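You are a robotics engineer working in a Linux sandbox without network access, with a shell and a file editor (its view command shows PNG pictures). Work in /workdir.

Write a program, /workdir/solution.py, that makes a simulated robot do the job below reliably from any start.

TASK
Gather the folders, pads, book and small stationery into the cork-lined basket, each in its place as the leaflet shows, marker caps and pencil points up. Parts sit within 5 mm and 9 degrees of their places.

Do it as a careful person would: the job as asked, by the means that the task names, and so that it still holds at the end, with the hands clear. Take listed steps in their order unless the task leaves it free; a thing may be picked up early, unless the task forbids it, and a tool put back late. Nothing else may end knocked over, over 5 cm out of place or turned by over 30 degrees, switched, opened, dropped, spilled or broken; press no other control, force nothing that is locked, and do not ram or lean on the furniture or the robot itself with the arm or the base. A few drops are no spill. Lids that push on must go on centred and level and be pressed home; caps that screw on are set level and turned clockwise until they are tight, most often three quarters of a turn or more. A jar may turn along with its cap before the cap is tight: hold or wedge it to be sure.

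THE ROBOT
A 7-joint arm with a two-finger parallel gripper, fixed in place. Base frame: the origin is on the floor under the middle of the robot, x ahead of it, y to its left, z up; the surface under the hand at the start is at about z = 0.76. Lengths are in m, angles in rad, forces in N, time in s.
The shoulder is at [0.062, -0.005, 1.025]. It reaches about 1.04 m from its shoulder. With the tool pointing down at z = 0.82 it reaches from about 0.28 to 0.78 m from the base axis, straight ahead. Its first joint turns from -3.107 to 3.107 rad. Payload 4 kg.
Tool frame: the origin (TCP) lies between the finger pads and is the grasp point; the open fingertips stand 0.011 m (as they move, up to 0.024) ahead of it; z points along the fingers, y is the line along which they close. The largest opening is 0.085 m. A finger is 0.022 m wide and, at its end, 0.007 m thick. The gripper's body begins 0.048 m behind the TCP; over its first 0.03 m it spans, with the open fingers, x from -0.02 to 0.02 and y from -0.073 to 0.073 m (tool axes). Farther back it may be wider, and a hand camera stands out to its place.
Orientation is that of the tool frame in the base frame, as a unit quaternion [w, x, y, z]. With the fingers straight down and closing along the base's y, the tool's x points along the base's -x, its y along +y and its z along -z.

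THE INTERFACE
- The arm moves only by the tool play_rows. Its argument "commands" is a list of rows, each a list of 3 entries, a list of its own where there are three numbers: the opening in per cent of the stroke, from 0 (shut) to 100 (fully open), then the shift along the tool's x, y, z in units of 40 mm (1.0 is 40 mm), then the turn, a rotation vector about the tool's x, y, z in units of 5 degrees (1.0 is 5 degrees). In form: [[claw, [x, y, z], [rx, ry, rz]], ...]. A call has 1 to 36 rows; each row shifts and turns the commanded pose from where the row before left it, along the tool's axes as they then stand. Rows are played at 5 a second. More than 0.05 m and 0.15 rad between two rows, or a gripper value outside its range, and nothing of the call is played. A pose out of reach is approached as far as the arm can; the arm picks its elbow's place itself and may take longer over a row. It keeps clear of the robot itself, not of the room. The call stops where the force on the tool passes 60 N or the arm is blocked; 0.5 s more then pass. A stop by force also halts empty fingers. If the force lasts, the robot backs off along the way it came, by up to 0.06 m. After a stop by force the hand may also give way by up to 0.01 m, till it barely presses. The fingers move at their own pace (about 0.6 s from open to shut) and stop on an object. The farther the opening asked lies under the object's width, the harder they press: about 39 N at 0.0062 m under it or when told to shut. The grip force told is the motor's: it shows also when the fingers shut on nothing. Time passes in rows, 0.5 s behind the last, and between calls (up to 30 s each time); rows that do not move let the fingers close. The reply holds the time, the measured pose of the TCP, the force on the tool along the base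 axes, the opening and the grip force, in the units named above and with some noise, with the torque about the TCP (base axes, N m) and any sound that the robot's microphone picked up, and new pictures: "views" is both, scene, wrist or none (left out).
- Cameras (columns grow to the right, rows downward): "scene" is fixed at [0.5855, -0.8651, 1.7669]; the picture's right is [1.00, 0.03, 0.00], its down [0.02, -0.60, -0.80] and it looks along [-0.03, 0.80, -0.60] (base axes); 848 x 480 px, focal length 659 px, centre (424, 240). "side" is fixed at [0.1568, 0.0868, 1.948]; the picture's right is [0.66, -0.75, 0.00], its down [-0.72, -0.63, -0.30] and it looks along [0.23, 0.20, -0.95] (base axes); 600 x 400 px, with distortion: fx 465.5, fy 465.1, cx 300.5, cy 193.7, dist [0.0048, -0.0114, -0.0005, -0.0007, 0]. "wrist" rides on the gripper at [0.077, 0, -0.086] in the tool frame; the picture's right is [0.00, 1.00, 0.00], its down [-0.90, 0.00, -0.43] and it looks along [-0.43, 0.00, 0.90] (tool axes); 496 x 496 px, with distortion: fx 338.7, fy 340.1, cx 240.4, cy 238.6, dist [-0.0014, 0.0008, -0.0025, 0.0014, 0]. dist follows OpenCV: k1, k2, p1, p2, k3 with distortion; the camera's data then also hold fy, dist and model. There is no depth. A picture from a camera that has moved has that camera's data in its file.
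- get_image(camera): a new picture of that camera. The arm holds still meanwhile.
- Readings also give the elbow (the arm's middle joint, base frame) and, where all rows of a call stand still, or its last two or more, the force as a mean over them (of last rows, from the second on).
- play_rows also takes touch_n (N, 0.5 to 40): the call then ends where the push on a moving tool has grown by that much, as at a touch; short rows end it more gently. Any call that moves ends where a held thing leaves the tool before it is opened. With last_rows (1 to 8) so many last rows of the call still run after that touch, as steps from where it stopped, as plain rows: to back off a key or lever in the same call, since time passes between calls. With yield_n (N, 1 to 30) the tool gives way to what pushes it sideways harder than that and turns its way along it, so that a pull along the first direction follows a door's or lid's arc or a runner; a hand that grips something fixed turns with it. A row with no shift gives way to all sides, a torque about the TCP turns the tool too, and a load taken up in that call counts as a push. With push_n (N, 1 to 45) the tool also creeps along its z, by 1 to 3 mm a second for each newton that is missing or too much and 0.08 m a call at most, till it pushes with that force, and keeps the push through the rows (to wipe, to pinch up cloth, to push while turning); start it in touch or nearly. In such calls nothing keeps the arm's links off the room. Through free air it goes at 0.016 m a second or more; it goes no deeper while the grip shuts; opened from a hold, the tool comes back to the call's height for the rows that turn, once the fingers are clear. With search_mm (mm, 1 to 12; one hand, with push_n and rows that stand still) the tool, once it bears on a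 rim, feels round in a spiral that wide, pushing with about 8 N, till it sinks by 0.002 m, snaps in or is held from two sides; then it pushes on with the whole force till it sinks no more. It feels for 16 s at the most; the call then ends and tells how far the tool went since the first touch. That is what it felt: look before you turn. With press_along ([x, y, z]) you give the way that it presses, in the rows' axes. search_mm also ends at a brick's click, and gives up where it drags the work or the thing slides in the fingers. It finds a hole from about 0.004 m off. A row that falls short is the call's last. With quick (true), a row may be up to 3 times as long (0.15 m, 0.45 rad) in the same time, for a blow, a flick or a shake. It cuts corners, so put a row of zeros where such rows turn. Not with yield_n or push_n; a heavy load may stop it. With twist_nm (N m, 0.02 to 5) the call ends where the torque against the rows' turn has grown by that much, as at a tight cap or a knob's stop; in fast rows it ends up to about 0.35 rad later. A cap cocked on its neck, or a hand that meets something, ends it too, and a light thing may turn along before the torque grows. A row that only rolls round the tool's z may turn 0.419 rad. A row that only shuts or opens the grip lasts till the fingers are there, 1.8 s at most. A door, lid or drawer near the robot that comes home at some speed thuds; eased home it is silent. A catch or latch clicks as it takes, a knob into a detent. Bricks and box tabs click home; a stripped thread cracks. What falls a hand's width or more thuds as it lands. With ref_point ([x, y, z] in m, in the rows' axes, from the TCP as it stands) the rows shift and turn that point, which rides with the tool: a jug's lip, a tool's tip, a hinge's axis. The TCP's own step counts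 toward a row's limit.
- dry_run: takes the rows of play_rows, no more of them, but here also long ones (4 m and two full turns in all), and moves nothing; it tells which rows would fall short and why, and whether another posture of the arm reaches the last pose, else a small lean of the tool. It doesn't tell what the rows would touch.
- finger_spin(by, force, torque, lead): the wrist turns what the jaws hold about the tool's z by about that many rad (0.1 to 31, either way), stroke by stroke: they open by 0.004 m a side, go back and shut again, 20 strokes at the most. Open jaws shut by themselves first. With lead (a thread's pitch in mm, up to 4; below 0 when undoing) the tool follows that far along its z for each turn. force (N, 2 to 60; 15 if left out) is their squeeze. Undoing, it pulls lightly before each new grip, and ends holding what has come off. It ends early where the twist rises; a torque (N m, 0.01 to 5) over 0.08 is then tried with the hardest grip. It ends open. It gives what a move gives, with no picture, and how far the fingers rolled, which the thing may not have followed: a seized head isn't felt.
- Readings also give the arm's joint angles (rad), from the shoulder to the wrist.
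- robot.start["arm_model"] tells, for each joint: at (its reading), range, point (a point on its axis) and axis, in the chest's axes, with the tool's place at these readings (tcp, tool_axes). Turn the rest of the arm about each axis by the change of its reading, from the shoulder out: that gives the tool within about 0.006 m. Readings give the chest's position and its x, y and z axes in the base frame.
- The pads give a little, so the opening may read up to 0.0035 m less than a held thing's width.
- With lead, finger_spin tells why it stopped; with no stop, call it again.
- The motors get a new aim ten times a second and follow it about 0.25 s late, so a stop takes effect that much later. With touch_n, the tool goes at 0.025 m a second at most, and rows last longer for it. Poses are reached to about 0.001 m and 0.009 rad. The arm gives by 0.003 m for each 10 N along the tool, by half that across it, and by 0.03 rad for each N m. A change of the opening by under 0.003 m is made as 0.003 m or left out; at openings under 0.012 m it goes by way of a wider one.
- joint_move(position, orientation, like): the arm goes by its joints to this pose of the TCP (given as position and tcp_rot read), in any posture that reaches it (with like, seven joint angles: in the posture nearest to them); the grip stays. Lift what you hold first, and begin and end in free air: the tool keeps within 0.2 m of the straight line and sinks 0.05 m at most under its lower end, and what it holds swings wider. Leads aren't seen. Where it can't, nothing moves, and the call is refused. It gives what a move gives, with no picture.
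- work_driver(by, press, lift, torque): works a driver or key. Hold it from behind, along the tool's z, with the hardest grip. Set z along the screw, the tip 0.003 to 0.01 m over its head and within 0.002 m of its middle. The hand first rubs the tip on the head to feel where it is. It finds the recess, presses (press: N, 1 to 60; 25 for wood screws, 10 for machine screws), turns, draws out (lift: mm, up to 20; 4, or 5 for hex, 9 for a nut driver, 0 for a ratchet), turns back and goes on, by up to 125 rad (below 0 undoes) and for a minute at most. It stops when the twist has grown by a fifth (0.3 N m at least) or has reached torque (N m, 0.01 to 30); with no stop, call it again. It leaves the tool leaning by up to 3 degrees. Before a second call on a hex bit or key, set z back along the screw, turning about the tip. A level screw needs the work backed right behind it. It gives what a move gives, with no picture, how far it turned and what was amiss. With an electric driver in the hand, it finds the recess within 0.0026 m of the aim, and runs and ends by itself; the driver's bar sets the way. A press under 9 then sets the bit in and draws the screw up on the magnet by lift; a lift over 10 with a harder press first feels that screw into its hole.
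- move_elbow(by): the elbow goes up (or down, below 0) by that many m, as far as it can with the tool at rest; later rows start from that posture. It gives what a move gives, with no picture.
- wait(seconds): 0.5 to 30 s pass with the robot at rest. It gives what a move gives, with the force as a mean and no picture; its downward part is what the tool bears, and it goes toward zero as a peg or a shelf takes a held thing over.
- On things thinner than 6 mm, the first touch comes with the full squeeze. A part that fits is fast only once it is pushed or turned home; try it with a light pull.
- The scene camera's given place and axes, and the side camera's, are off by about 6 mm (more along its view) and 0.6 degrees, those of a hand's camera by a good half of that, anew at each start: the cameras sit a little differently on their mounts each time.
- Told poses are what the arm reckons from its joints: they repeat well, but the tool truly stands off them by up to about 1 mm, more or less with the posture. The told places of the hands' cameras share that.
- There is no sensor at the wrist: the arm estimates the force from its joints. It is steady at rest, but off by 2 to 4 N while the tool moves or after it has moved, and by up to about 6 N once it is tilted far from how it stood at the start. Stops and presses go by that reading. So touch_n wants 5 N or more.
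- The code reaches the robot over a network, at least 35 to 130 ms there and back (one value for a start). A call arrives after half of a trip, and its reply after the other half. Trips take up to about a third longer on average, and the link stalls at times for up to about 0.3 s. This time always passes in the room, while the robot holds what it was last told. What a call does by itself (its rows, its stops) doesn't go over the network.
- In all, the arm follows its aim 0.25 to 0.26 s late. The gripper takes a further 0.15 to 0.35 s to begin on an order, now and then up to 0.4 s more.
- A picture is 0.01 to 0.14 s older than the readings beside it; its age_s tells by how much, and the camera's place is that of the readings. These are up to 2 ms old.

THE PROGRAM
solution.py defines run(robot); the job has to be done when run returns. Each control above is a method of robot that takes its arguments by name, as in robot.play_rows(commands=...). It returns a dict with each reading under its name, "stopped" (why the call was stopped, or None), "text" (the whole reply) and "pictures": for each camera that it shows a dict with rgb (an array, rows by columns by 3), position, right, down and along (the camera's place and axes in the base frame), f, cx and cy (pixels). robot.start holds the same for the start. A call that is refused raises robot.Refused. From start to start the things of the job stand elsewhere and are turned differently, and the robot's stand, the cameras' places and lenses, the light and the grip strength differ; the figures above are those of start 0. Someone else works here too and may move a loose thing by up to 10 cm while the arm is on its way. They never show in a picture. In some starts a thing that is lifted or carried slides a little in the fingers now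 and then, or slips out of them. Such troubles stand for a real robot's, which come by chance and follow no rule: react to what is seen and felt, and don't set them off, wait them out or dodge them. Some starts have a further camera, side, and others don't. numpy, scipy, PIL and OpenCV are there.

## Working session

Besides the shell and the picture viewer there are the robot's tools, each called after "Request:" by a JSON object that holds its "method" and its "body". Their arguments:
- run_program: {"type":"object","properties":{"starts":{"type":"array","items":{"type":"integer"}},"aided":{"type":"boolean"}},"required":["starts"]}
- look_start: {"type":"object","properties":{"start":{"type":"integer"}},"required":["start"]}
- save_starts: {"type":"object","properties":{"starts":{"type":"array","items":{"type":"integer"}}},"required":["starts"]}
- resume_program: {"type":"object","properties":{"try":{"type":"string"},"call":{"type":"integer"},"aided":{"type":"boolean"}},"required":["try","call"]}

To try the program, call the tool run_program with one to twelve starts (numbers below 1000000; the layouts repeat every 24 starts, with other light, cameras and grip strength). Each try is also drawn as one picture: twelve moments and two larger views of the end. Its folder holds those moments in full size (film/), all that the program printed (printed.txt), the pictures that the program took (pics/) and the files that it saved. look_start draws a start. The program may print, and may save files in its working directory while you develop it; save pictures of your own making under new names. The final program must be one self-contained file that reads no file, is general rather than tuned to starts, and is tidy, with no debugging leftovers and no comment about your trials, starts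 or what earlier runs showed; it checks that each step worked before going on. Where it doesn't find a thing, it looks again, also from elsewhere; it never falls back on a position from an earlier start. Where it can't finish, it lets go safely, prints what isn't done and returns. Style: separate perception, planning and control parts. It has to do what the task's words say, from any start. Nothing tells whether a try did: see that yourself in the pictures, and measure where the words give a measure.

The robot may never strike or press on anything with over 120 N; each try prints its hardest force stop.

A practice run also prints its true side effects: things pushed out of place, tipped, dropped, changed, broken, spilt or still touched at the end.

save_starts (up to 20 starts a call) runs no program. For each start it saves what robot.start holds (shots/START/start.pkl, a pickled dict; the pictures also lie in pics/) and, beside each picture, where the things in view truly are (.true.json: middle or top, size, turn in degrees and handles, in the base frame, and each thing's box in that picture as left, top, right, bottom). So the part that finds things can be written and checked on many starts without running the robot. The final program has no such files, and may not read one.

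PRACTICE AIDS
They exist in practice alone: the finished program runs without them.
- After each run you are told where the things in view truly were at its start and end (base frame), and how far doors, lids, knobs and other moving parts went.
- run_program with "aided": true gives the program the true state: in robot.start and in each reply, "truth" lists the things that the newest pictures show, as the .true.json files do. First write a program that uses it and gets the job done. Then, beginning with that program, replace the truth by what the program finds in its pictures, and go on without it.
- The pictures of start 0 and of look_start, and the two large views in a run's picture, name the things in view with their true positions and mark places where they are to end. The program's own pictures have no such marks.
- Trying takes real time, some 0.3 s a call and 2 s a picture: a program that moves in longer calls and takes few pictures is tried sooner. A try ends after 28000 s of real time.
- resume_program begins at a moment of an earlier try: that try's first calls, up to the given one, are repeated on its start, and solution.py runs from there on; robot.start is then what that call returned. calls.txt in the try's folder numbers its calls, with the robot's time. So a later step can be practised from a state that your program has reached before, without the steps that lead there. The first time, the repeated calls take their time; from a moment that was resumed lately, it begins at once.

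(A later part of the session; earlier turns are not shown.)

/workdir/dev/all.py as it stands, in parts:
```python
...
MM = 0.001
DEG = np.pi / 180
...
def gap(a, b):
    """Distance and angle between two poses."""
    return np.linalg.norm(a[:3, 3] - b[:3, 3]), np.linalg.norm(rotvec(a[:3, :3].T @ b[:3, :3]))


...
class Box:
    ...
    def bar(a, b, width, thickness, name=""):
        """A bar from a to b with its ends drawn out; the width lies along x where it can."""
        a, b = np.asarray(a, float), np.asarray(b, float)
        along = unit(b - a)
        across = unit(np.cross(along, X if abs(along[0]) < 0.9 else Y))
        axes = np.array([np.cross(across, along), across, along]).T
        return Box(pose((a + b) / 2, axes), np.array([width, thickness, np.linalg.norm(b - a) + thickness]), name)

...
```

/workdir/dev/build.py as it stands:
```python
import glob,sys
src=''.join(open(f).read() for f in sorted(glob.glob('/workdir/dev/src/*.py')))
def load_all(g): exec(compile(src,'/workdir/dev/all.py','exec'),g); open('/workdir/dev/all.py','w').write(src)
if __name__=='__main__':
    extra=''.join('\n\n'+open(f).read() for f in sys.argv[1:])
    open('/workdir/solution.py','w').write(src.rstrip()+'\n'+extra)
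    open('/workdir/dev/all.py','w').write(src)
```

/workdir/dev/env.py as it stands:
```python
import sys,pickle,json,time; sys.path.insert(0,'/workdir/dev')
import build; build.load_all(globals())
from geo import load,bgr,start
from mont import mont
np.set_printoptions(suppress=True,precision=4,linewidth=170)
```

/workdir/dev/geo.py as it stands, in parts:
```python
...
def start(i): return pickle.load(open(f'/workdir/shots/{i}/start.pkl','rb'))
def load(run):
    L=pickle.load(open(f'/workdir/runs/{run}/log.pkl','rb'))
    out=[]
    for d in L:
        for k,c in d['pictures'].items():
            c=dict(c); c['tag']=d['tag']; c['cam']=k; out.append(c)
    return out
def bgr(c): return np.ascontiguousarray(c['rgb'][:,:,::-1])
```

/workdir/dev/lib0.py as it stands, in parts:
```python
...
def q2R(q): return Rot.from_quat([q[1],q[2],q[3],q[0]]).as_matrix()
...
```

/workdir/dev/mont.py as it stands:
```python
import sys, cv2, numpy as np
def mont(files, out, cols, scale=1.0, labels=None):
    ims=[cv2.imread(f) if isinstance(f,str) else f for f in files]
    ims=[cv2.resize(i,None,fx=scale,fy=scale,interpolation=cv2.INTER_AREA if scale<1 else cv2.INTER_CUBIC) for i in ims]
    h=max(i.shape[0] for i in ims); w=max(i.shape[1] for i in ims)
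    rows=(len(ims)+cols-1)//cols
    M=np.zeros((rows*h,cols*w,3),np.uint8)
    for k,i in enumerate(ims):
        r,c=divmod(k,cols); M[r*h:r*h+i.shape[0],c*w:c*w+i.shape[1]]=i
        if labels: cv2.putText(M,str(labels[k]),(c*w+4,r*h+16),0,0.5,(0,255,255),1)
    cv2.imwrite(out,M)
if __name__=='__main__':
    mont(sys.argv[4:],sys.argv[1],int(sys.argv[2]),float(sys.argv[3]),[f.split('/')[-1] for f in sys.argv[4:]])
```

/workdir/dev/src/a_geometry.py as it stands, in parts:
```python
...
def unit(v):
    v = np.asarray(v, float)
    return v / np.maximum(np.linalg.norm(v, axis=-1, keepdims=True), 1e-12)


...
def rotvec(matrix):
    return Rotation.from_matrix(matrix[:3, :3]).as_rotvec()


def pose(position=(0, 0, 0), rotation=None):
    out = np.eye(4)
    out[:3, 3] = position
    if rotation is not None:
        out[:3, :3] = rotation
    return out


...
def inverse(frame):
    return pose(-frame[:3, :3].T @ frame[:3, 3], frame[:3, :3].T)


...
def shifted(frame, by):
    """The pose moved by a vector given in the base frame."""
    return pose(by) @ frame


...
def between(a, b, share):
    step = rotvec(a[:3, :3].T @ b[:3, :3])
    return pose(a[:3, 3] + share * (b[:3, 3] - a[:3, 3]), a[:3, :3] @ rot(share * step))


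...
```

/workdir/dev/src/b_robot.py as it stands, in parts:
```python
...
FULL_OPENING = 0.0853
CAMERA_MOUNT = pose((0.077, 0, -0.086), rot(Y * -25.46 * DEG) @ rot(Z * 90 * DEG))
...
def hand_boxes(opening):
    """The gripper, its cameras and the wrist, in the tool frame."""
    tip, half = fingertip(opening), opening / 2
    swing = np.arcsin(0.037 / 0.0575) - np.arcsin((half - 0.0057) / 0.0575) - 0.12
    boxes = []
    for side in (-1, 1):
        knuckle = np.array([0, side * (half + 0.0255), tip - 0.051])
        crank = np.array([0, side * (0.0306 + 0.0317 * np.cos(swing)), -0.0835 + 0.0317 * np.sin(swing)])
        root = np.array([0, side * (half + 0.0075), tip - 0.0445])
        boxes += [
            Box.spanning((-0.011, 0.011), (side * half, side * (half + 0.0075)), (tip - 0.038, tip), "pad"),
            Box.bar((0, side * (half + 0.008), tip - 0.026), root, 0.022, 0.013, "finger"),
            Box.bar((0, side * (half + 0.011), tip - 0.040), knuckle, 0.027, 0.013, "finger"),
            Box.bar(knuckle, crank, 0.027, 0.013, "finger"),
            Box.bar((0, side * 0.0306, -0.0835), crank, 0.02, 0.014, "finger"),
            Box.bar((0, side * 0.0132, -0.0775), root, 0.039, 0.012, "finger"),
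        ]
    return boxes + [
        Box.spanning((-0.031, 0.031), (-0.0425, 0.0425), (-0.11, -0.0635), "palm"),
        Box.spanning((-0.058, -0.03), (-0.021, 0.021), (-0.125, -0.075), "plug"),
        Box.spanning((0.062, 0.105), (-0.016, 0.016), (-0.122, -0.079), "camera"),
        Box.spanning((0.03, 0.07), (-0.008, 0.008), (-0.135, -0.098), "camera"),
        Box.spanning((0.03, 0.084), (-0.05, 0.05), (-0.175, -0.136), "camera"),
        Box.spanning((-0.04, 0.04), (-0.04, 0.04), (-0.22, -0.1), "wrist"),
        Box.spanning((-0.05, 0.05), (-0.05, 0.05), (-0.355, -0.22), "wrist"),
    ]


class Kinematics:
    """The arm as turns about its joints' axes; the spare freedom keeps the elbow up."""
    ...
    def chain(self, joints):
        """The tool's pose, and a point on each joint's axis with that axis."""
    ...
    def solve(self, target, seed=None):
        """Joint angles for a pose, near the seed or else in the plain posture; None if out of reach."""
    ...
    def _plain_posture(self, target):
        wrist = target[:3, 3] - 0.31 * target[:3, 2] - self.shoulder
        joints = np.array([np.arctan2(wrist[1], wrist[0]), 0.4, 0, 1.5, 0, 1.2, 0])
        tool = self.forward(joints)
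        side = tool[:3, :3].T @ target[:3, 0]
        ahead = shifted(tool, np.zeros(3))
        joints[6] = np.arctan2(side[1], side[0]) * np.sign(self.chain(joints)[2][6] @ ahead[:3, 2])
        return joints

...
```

View /workdir/dev/a.png

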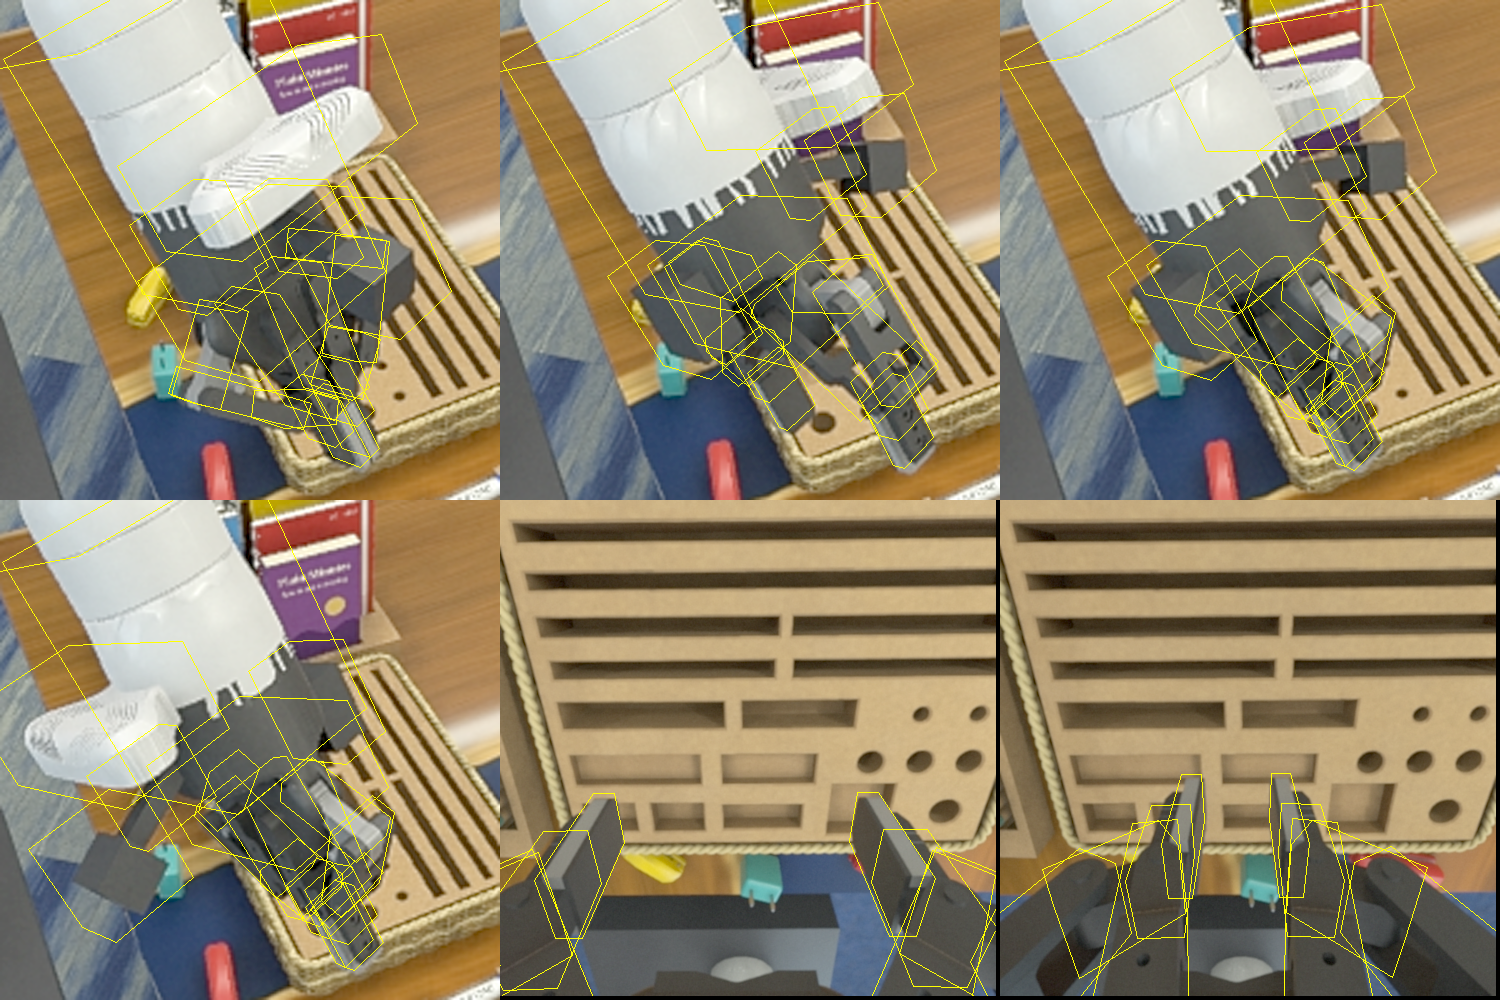

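```bash
cd /workdir; cat > dev/t1.py <<'E'
from env import *
from lib0 import q2R
def campose(c): return pose(c['position'],Rotation.from_matrix(np.array([c['right'],c['down'],c['along']]).T).as_matrix())
for i in range(12):
    s=start(i);k=Kinematics(s);c=campose(s['pictures']['wrist'])
    o=[]
    for T in (k.tool,pose(s['position'],q2R(s['tcp_rot']))):
        M=inverse(T)@c;o+=[M[:3,3]*1000,np.degrees(rotvec(M[:3,:3]@CAMERA_MOUNT[:3,:3].T)).round(2)]
    print(i,*[np.round(a,2) for a in o])
raw=pickle.load(open('runs/005_start4/log.pkl','rb'))
print([ (k,v) for k,v in raw[0].items() if k!='pictures'])
E
python3 dev/t1.py
```

```text
0 [ 76.27  -0.22 -86.03] [0.02 0.07 0.03] [ 76.3   0.1 -86. ] [0.02 0.04 0.05]
1 [ 77.23  -0.43 -85.89] [-0.04  0.02  0.01] [ 77.2  -0.4 -85.9] [-0.01  0.02  0.05]
2 [ 77.45   0.17 -86.12] [-0.07 -0.04 -0.03] [ 77.5  -0.2 -86. ] [-0.1  -0.05 -0.04]
3 [ 76.95  -0.26 -86.07] [0.02 0.06 0.06] [ 77.3   -0.35 -86.1 ] [-0.02  0.01  0.1 ]
4 [ 76.93  -0.27 -85.86] [ 0.03 -0.04 -0.  ] [ 77.4   -0.35 -85.9 ] [ 0.01 -0.08 -0.05]
5 [ 76.29   0.37 -85.95] [ 0.02 -0.03  0.05] [ 76.3    0.45 -85.8 ] [ 0.05 -0.06  0.05]
6 [ 77.06  -0.63 -86.05] [0.   0.04 0.  ] [ 76.8  -0.9 -86.1] [-0.04  0.08  0.  ]
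7 [ 76.52   0.48 -85.52] [ 0.08 -0.03  0.06] [ 76.6    0.43 -85.7 ] [ 0.02 -0.04  0.07]
8 [ 77.41   0.35 -86.03] [-0.01  0.06 -0.09] [ 77.4   0.4 -86. ] [ 0.03  0.11 -0.13]
9 [ 77.25  -0.31 -86.12] [ 0.05 -0.07 -0.07] [ 77.4  -0.2 -86.2] [ 0.04 -0.08 -0.11]
10 [ 78.72  -0.34 -85.62] [ 0.06 -0.01 -0.  ] [ 78.64  -0.26 -85.39] [ 0.01 -0.04 -0.01]
11 [ 76.97  -0.23 -86.25] [-0.04 -0.1  -0.06] [ 77.17  -0.45 -86.35] [-0.08 -0.1  -0.12]
[('stopped', None), ('text', 'taken'), ('taken', ''), ('tag', 'claw100')]
```

```bash
cd /workdir; python3 - <<'E'
s=open('dev/src/b_robot.py').read()
s=s.replace("Box.bar((0, side * (half + 0.008), tip - 0.026), root, 0.022, 0.013, \"finger\")","Box.bar((0, side * (half + 0.0055), tip - 0.019), root + Y * side * 0.004, 0.022, 0.011, \"finger\")")
s=s.replace("""        ahead = shifted(tool, np.zeros(3))
        joints[6] = np.arctan2(side[1], side[0]) * np.sign(self.chain(joints)[2][6] @ ahead[:3, 2])
""","""        joints[6] = np.arctan2(side[1], side[0]) * np.sign(self.chain(joints)[2][6] @ tool[:3, 2])
""")
open('dev/src/b_robot.py','w').write(s)
E
cat > dev/src/f_control.py <<'E'
# ======================================================================================
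# Control
# ======================================================================================


class Trouble(Exception):
    """A step did not go as planned."""


class Arm:
    """Moves the tool along poses and keeps the latest readings."""

    ROWS_A_CALL = 36
    ROW_SHIFT, ROW_TURN = 0.04, 5 * DEG
    BRISK, STEADY, GENTLE = (0.04, 0.12), (0.025, 0.075), (0.008, 0.03)  # length and angle of a row

    def __init__(self, robot):
        self.robot = robot
        self.kinematics = Kinematics(robot.start)
        self.reading = robot.start
        self.aim = self.tool
        self.claw = 100.0

    @property
    def tool(self):
        w, x, y, z = self.reading["tcp_rot"]
        return pose(self.reading["position"], Rotation.from_quat([x, y, z, w]).as_matrix())

    @property
    def joints(self):
        return np.array(self.reading["joint angles"])

    @property
    def opening(self):
        return self.reading["grip_width"]

    @property
    def force(self):
        return np.array(self.reading["wrist_force"])

    def play(self, poses, rest=0, **options):
        """Plays one call's worth of poses. Returns why the arm stopped early, or None."""
        rows, last = [], self.aim
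        for following in list(poses) + [poses[-1] if len(poses) else self.aim] * rest:
            step = inverse(last) @ following
            rows.append([self.claw, (step[:3, 3] / self.ROW_SHIFT).tolist(), (rotvec(step) / self.ROW_TURN).tolist()])
            last = following
        self.reading = self.robot.play_rows(commands=rows, **options)
        self.aim = self.tool if self.reading["stopped"] else last
        return self.reading["stopped"]

    def glide(self, path, pace=STEADY):
        """Follows a path through free air, easing in and out."""
        path = [self.aim] + list(path)
        spans = [max(np.divide(gap(a, b), pace)) for a, b in zip(path, path[1:])]
        marks = np.r_[0, np.cumsum(spans)]
        calls = max(1, int(np.ceil(marks[-1] / (self.ROWS_A_CALL - 4))))
        share = marks[-1] / calls
        count = int(np.ceil(share)) + 2
        speeds = np.minimum(np.minimum(np.arange(count) + 1, count - np.arange(count)) / 3, 1)
        for call in range(calls):
            poses = []
            for mark in share * (call + np.cumsum(speeds) / speeds.sum()):
                k = min(np.searchsorted(marks, mark, side="right") - 1, len(spans) - 1)
                poses.append(between(path[k], path[k + 1], min(1, (mark - marks[k]) / max(spans[k], 1e-9))))
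            stopped = self.play(poses, rest=1)
            distance, angle = gap(self.tool, self.aim)
            if stopped or distance > 6 * MM or angle > 2 * DEG:
                self.aim = self.tool
                raise Trouble(f"the arm fell short of its path ({stopped or 'out of reach'})")

    def swing(self, target, joints):
        """Goes to a pose by the joints, in the posture nearest to the given one."""
        x, y, z, w = Rotation.from_matrix(target[:3, :3]).as_quat()
        try:
            self.reading = self.robot.joint_move(
                position=target[:3, 3].tolist(), orientation=[w, x, y, z], like=np.asarray(joints).tolist()
            )
        except self.robot.Refused as refusal:
            raise Trouble(f"the arm refused a joint move ({refusal})") from refusal
        self.aim = self.tool if self.reading["stopped"] else target

    def set_opening(self, opening):
        self.claw = float(np.clip(100 * opening / FULL_OPENING, 0, 100))
        self.play([], rest=2)

    def picture(self, camera="wrist"):
        return self.robot.get_image(camera=camera)["pictures"][camera]


E
cat > dev/rec.py <<'E'
import pickle as _pickle, time as _time
class Recorder:
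    def __init__(s,r): s._r=r; s.start=r.start; s.Refused=r.Refused; s.log=[('start',{},r.start)]
    def __getattr__(s,n):
        f=getattr(s._r,n)
        def g(**k):
            o=f(**k); s.log.append((n,k,o)); return o
        return g
    def save(s): _pickle.dump(s.log,open('rec.pkl','wb'))
E
cat > dev/p_survey.py <<'E'
def view_pose(target,heading,tilt,distance):
    h=np.array([np.cos(heading),np.sin(heading),0]); along=-h*np.sin(tilt)-Z*np.cos(tilt); right=np.cross(h,Z)
    return pose(np.array(target)-along*distance,np.array([right,np.cross(along,right),along]).T)@inverse(CAMERA_MOUNT)
def run(robot):
    robot=Recorder(robot); a=Arm(robot); k=a.kinematics
    tr=robot.start['truth']; tr=tr['things'] if isinstance(tr,dict) else tr
    def c(n): return np.mean([t['centre'] for t in tr if t['name']==n],0)
    rack=c('spiral notebook'); pens=c('pencil')
    mid=(rack+pens)/2; d=unit((pens-rack)*[1,1,0]); v=np.cross(Z,d); hd=np.arctan2(v[1],v[0]); mid[2]=0.81
    a.glide([shifted(a.aim,Z*(1.15-a.aim[2,3]))])
    first=True
    for du,dv,z,h,t,D in ((0,0,.81,0,0,.42),(-.3,0,.81,0,0,.46),(-.3,0,.9,-1.57,.35,.35),(0,0,.81,-1.57,.3,.38),(0,0,.81,0,.35,.4),(0,0,.81,1.57,.2,.4),(.3,-.05,.78,0,0,.45),(.45,-.15,.78,0,0,.45),(.1,-.2,.78,0,0,.45),(-.15,-.2,.78,0,0,.45)):
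        p=mid+d*du+v*dv;p[2]=z
        T=view_pose(p,hd+h,t,D);q=k.solve(T)
        if q is None: print('unreachable',du,dv,h);continue
        try: a.swing(T,q); a.play([],rest=1); a.picture()
        except Trouble as e: print(e)
    a.set_opening(0); a.picture()
    robot.save()
E
python3 dev/build.py dev/rec.py dev/p_survey.py
```

```text
(no output)
```

Request:
{"method": "run_program", "body": {"starts": [0,1,3,5,8,10], "aided": true}}

```text
start 0: the program ran to its end; ended at 53 s after 33 calls; force stops 0; side effects: none; picture: runs/006_start0/film.png
truly, at the start (base frame, m): manila folder middle [0.132, 0.612, 0.878], turned 41.0 degrees; payroll folder middle [0.105, 0.644, 0.878], turned 41.0 degrees; steno pad middle [0.222, 0.63, 0.872], turned 41.0 degrees; steno pad middle [0.129, 0.493, 0.872], turned 41.0 degrees; spiral notebook middle [0.25, 0.598, 0.862], turned 41.0 degrees; spiral notebook middle [0.101, 0.525, 0.862], turned 41.0 degrees; paperback book middle [0.262, 0.553, 0.852], turned 41.0 degrees; battery pack middle [0.149, 0.455, 0.82], turned 41.0 degrees; pencil middle [0.667, 0.14, 0.779], turned -44.0 degrees; pencil middle [0.725, 0.085, 0.779], turned -44.0 degrees; flip chart marker middle [0.696, 0.112, 0.783], turned -44.0 degrees; flip chart marker middle [0.754, 0.056, 0.783], turned -44.0 degrees; flip chart marker middle [0.639, 0.168, 0.783], turned -44.0 degrees; stapler middle [0.348, 0.142, 0.774], turned -174.0 degrees; stapler middle [0.164, 0.324, 0.774], turned 23.0 degrees; wall charger middle [0.431, 0.102, 0.79], turned 33.0 degrees
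truly, at the end (base frame, m): manila folder middle [0.132, 0.612, 0.878], turned 41.0 degrees; payroll folder middle [0.105, 0.644, 0.878], turned 41.0 degrees; steno pad middle [0.222, 0.63, 0.872], turned 41.0 degrees; steno pad middle [0.129, 0.493, 0.872], turned 41.0 degrees; spiral notebook middle [0.25, 0.598, 0.862], turned 41.0 degrees; spiral notebook middle [0.101, 0.525, 0.862], turned 41.0 degrees; paperback book middle [0.262, 0.553, 0.852], turned 41.0 degrees; battery pack middle [0.149, 0.455, 0.82], turned 41.0 degrees; pencil middle [0.667, 0.14, 0.779], turned -44.0 degrees; pencil middle [0.725, 0.085, 0.779], turned -44.0 degrees; flip chart marker middle [0.696, 0.112, 0.783], turned -44.0 degrees; flip chart marker middle [0.754, 0.056, 0.783], turned -44.0 degrees; flip chart marker middle [0.639, 0.168, 0.783], turned -44.0 degrees; stapler middle [0.348, 0.142, 0.774], turned -174.0 degrees; stapler middle [0.164, 0.324, 0.774], turned 23.0 degrees; wall charger middle [0.431, 0.102, 0.79], turned 33.0 degrees

start 1: the program ran to its end; ended at 53 s after 31 calls; force stops 0; side effects: none; picture: runs/006_start1/film.png
truly, at the start (base frame, m): manila folder middle [0.528, 0.376, 0.878], turned -23.0 degrees; payroll folder middle [0.545, 0.415, 0.878], turned -23.0 degrees; steno pad middle [0.584, 0.303, 0.872], turned -23.0 degrees; steno pad middle [0.421, 0.326, 0.872], turned -23.0 degrees; spiral notebook middle [0.568, 0.264, 0.862], turned -23.0 degrees; spiral notebook middle [0.437, 0.365, 0.862], turned -23.0 degrees; paperback book middle [0.533, 0.234, 0.852], turned -23.0 degrees; battery pack middle [0.395, 0.292, 0.82], turned -23.0 degrees; pencil middle [0.491, -0.322, 0.779], turned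 -76.0 degrees; pencil middle [0.511, -0.4, 0.779], turned -76.0 degrees; flip chart marker middle [0.501, -0.362, 0.783], turned -76.0 degrees; flip chart marker middle [0.521, -0.439, 0.783], turned -76.0 degrees; flip chart marker middle [0.481, -0.284, 0.783], turned -76.0 degrees; stapler middle [0.302, -0.144, 0.774], turned -148.0 degrees; stapler middle [0.328, 0.042, 0.774], turned -102.0 degrees; wall charger middle [0.285, -0.283, 0.79], turned 24.0 degrees
truly, at the end (base frame, m): manila folder middle [0.528, 0.376, 0.878], turned -23.0 degrees; payroll folder middle [0.545, 0.415, 0.878], turned -23.0 degrees; steno pad middle [0.584, 0.303, 0.872], turned -23.0 degrees; steno pad middle [0.421, 0.326, 0.872], turned -23.0 degrees; spiral notebook middle [0.568, 0.264, 0.862], turned -23.0 degrees; spiral notebook middle [0.437, 0.365, 0.862], turned -23.0 degrees; paperback book middle [0.533, 0.234, 0.852], turned -23.0 degrees; battery pack middle [0.395, 0.292, 0.82], turned -23.0 degrees; pencil middle [0.491, -0.322, 0.779], turned -76.0 degrees; pencil middle [0.511, -0.4, 0.779], turned -76.0 degrees; flip chart marker middle [0.501, -0.362, 0.783], turned -76.0 degrees; flip chart marker middle [0.521, -0.439, 0.783], turned -76.0 degrees; flip chart marker middle [0.481, -0.284, 0.783], turned -76.0 degrees; stapler middle [0.302, -0.144, 0.774], turned -148.0 degrees; stapler middle [0.328, 0.042, 0.774], turned -102.0 degrees; wall charger middle [0.285, -0.283, 0.79], turned 24.0 degrees
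the arm refused a joint move (it found no way there; nothing moved)

start 3: the program ran to its end; ended at 48 s after 30 calls; force stops 0; side effects: none; picture: runs/006_start3/film.png
truly, at the start (base frame, m): manila folder middle [0.269, 0.634, 0.878], turned 53.0 degrees; payroll folder middle [0.235, 0.659, 0.878], turned 53.0 degrees; steno pad middle [0.353, 0.671, 0.872], turned 53.0 degrees; steno pad middle [0.291, 0.517, 0.872], turned 53.0 degrees; spiral notebook middle [0.387, 0.645, 0.862], turned 53.0 degrees; spiral notebook middle [0.258, 0.542, 0.862], turned 53.0 degrees; paperback book middle [0.408, 0.605, 0.852], turned 53.0 degrees; battery pack middle [0.319, 0.484, 0.82], turned 53.0 degrees; pencil middle [0.7, 0.095, 0.779], turned -42.0 degrees; pencil middle [0.76, 0.042, 0.779], turned -42.0 degrees; flip chart marker middle [0.731, 0.068, 0.783], turned -42.0 degrees; flip chart marker middle [0.79, 0.014, 0.783], turned -42.0 degrees; flip chart marker middle [0.671, 0.121, 0.783], turned -42.0 degrees; stapler middle [0.442, 0.061, 0.774], turned 65.0 degrees; stapler middle [0.341, 0.205, 0.774], turned -32.0 degrees; wall charger middle [0.698, -0.163, 0.79], turned 3.0 degrees
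truly, at the end (base frame, m): manila folder middle [0.269, 0.634, 0.878], turned 53.0 degrees; payroll folder middle [0.235, 0.659, 0.878], turned 53.0 degrees; steno pad middle [0.353, 0.671, 0.872], turned 53.0 degrees; steno pad middle [0.291, 0.517, 0.872], turned 53.0 degrees; spiral notebook middle [0.387, 0.645, 0.862], turned 53.0 degrees; spiral notebook middle [0.258, 0.542, 0.862], turned 53.0 degrees; paperback book middle [0.408, 0.605, 0.852], turned 53.0 degrees; battery pack middle [0.319, 0.484, 0.82], turned 53.0 degrees; pencil middle [0.7, 0.095, 0.779], turned -42.0 degrees; pencil middle [0.76, 0.042, 0.779], turned -42.0 degrees; flip chart marker middle [0.731, 0.068, 0.783], turned -42.0 degrees; flip chart marker middle [0.79, 0.014, 0.783], turned -42.0 degrees; flip chart marker middle [0.671, 0.121, 0.783], turned -42.0 degrees; stapler middle [0.442, 0.061, 0.774], turned 65.0 degrees; stapler middle [0.341, 0.205, 0.774], turned -32.0 degrees; wall charger middle [0.698, -0.163, 0.79], turned 3.0 degrees
unreachable -0.3 0 -1.57

start 5: the program ran to its end; ended at 54 s after 30 calls; force stops 0; side effects: none; picture: runs/006_start5/film.png
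truly, at the start (base frame, m): manila folder middle [0.511, 0.256, 0.878], turned -1.0 degrees; payroll folder middle [0.511, 0.298, 0.878], turned -1.0 degrees; steno pad middle [0.59, 0.209, 0.872], turned -1.0 degrees; steno pad middle [0.429, 0.169, 0.872], turned -1.0 degrees; spiral notebook middle [0.589, 0.167, 0.862], turned -1.0 degrees; spiral notebook middle [0.43, 0.211, 0.862], turned -1.0 degrees; paperback book middle [0.568, 0.125, 0.852], turned -1.0 degrees; battery pack middle [0.418, 0.128, 0.82], turned -1.0 degrees; pencil middle [0.535, -0.445, 0.779], turned -90.0 degrees; pencil middle [0.534, -0.525, 0.779], turned -90.0 degrees; flip chart marker middle [0.535, -0.486, 0.783], turned -90.0 degrees; flip chart marker middle [0.534, -0.566, 0.783], turned -90.0 degrees; flip chart marker middle [0.535, -0.406, 0.783], turned -90.0 degrees; stapler middle [0.308, -0.229, 0.774], turned -177.0 degrees; stapler middle [0.292, 0.071, 0.774], turned 80.0 degrees; wall charger middle [0.29, -0.505, 0.79], turned -43.0 degrees
truly, at the end (base frame, m): manila folder middle [0.511, 0.256, 0.878], turned -1.0 degrees; payroll folder middle [0.511, 0.298, 0.878], turned -1.0 degrees; steno pad middle [0.59, 0.209, 0.872], turned -1.0 degrees; steno pad middle [0.429, 0.169, 0.872], turned -1.0 degrees; spiral notebook middle [0.589, 0.167, 0.862], turned -1.0 degrees; spiral notebook middle [0.43, 0.211, 0.862], turned -1.0 degrees; paperback book middle [0.568, 0.125, 0.852], turned -1.0 degrees; battery pack middle [0.418, 0.128, 0.82], turned -1.0 degrees; pencil middle [0.535, -0.445, 0.779], turned -90.0 degrees; pencil middle [0.534, -0.525, 0.779], turned -90.0 degrees; flip chart marker middle [0.535, -0.486, 0.783], turned -90.0 degrees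; flip chart marker middle [0.534, -0.566, 0.783], turned -90.0 degrees; flip chart marker middle [0.535, -0.406, 0.783], turned -90.0 degrees; stapler middle [0.308, -0.229, 0.774], turned -177.0 degrees; stapler middle [0.292, 0.071, 0.774], turned 80.0 degrees; wall charger middle [0.29, -0.505, 0.79], turned -43.0 degrees
unreachable 0.45 -0.15 0

start 8: the program ran to its end; ended at 46 s after 30 calls; force stops 0; side effects: none; picture: runs/006_start8/film.png
truly, at the start (base frame, m): manila folder middle [0.21, 0.66, 0.878], turned 42.0 degrees; payroll folder middle [0.182, 0.691, 0.878], turned 42.0 degrees; steno pad middle [0.3, 0.68, 0.872], turned 42.0 degrees; steno pad middle [0.21, 0.541, 0.872], turned 42.0 degrees; spiral notebook middle [0.328, 0.649, 0.862], turned 42.0 degrees; spiral notebook middle [0.182, 0.572, 0.862], turned 42.0 degrees; paperback book middle [0.342, 0.605, 0.852], turned 42.0 degrees; battery pack middle [0.231, 0.503, 0.82], turned 42.0 degrees; pencil middle [0.672, 0.14, 0.779], turned -55.0 degrees; pencil middle [0.719, 0.075, 0.779], turned -55.0 degrees; flip chart marker middle [0.696, 0.106, 0.783], turned -55.0 degrees; flip chart marker middle [0.742, 0.041, 0.783], turned -55.0 degrees; flip chart marker middle [0.65, 0.172, 0.783], turned -55.0 degrees; stapler middle [0.445, 0.15, 0.774], turned 116.0 degrees; stapler middle [0.234, 0.34, 0.774], turned -92.0 degrees; wall charger middle [0.61, -0.045, 0.79], turned 151.0 degrees
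truly, at the end (base frame, m): manila folder middle [0.21, 0.66, 0.878], turned 42.0 degrees; payroll folder middle [0.182, 0.691, 0.878], turned 42.0 degrees; steno pad middle [0.3, 0.68, 0.872], turned 42.0 degrees; steno pad middle [0.21, 0.541, 0.872], turned 42.0 degrees; spiral notebook middle [0.328, 0.649, 0.862], turned 42.0 degrees; spiral notebook middle [0.182, 0.572, 0.862], turned 42.0 degrees; paperback book middle [0.342, 0.605, 0.852], turned 42.0 degrees; battery pack middle [0.231, 0.503, 0.82], turned 42.0 degrees; pencil middle [0.672, 0.14, 0.779], turned -55.0 degrees; pencil middle [0.719, 0.075, 0.779], turned -55.0 degrees; flip chart marker middle [0.696, 0.106, 0.783], turned -55.0 degrees; flip chart marker middle [0.742, 0.041, 0.783], turned -55.0 degrees; flip chart marker middle [0.65, 0.172, 0.783], turned -55.0 degrees; stapler middle [0.445, 0.15, 0.774], turned 116.0 degrees; stapler middle [0.234, 0.34, 0.774], turned -92.0 degrees; wall charger middle [0.61, -0.045, 0.79], turned 151.0 degrees
unreachable -0.3 0 -1.57

start 10: the program ran to its end; ended at 53 s after 30 calls; force stops 0; side effects: none; picture: runs/006_start10/film.png
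truly, at the start (base frame, m): manila folder middle [0.589, 0.397, 0.878], turned -6.0 degrees; payroll folder middle [0.593, 0.438, 0.878], turned -6.0 degrees; steno pad middle [0.664, 0.343, 0.872], turned -6.0 degrees; steno pad middle [0.5, 0.318, 0.872], turned -6.0 degrees; spiral notebook middle [0.659, 0.301, 0.862], turned -6.0 degrees; spiral notebook middle [0.504, 0.36, 0.862], turned -6.0 degrees; paperback book middle [0.635, 0.262, 0.852], turned -6.0 degrees; battery pack middle [0.486, 0.277, 0.82], turned -6.0 degrees; pencil middle [0.497, -0.257, 0.779], turned -105.0 degrees; pencil middle [0.477, -0.335, 0.779], turned -105.0 degrees; flip chart marker middle [0.487, -0.297, 0.783], turned -105.0 degrees; flip chart marker middle [0.467, -0.374, 0.783], turned -105.0 degrees; flip chart marker middle [0.507, -0.219, 0.783], turned -105.0 degrees; stapler middle [0.346, -0.221, 0.774], turned 162.0 degrees; stapler middle [0.308, -0.04, 0.774], turned 158.0 degrees; wall charger middle [0.314, 0.236, 0.79], turned 156.0 degrees
truly, at the end (base frame, m): manila folder middle [0.589, 0.397, 0.878], turned -6.0 degrees; payroll folder middle [0.593, 0.438, 0.878], turned -6.0 degrees; steno pad middle [0.664, 0.343, 0.872], turned -6.0 degrees; steno pad middle [0.5, 0.318, 0.872], turned -6.0 degrees; spiral notebook middle [0.659, 0.301, 0.862], turned -6.0 degrees; spiral notebook middle [0.504, 0.36, 0.862], turned -6.0 degrees; paperback book middle [0.635, 0.262, 0.852], turned -6.0 degrees; battery pack middle [0.486, 0.277, 0.82], turned -6.0 degrees; pencil middle [0.497, -0.257, 0.779], turned -105.0 degrees; pencil middle [0.477, -0.335, 0.779], turned -105.0 degrees; flip chart marker middle [0.487, -0.297, 0.783], turned -105.0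 degrees; flip chart marker middle [0.467, -0.374, 0.783], turned -105.0 degrees; flip chart marker middle [0.507, -0.219, 0.783], turned -105.0 degrees; stapler middle [0.346, -0.221, 0.774], turned 162.0 degrees; stapler middle [0.308, -0.04, 0.774], turned 158.0 degrees; wall charger middle [0.314, 0.236, 0.79], turned 156.0 degrees
unreachable -0.3 0 -1.57
```

```bash
cd /workdir
cat >> dev/env.py <<'E'
def rec(run): return pickle.load(open(f'/workdir/runs/{run}/rec.pkl','rb'))
def campose(c): return pose(c['position'],Rotation.from_matrix(np.array([c['right'],c['down'],c['along']]).T).as_matrix())
def toolpose(o):
    w,x,y,z=o['tcp_rot'];return pose(o['position'],Rotation.from_quat([x,y,z,w]).as_matrix())
def pics(run):
    out=[];last=None
    for n,k,o in rec(run):
        if 'position' in o: last=o
        if n!='start' and 'wrist' in (o.get('pictures') or {}): out.append((o['pictures']['wrist'],last))
    return out
E
cat > dev/t1.py <<'E'
from env import *
D=[];E=[];ims=[]
for s in (0,1,3,5,8,10):
    R=rec(f'006_start{s}');aim=None
    for n,k,o in R:
        if n=='joint_move': w,x,y,z=k['orientation'];aim=pose(k['position'],Rotation.from_quat([x,y,z,w]).as_matrix())
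        if n=='play_rows': last=o
        if n=='get_image':
            c=campose(o['pictures']['wrist'])
            for L,T in ((D,toolpose(last)),(E,aim)):
                M=inverse(T)@c;L.append(np.r_[M[:3,3]*1000,np.degrees(rotvec(M[:3,:3]@CAMERA_MOUNT[:3,:3].T))])
    P=pics(f'006_start{s}');ims+=[bgr(P[i][0]) for i in (1,-4,-3,-2)]
print('vs reading',np.mean(D,0),np.std(D,0));print('vs aim',np.mean(E,0),np.std(E,0))
mont(ims,'dev/a.png',8,0.5)
E
python3 dev/t1.py
```

```text
vs reading [ 77.0256   0.0631 -85.9583   0.0165  -0.0693   0.0027] [0.587  0.4324 0.2916 0.069  0.0566 0.0753]
vs aim [ 77.0314   0.2014 -85.9219   0.0418  -0.0986   0.0709] [0.5975 0.5175 0.3753 0.1327 0.1074 0.1331]
```

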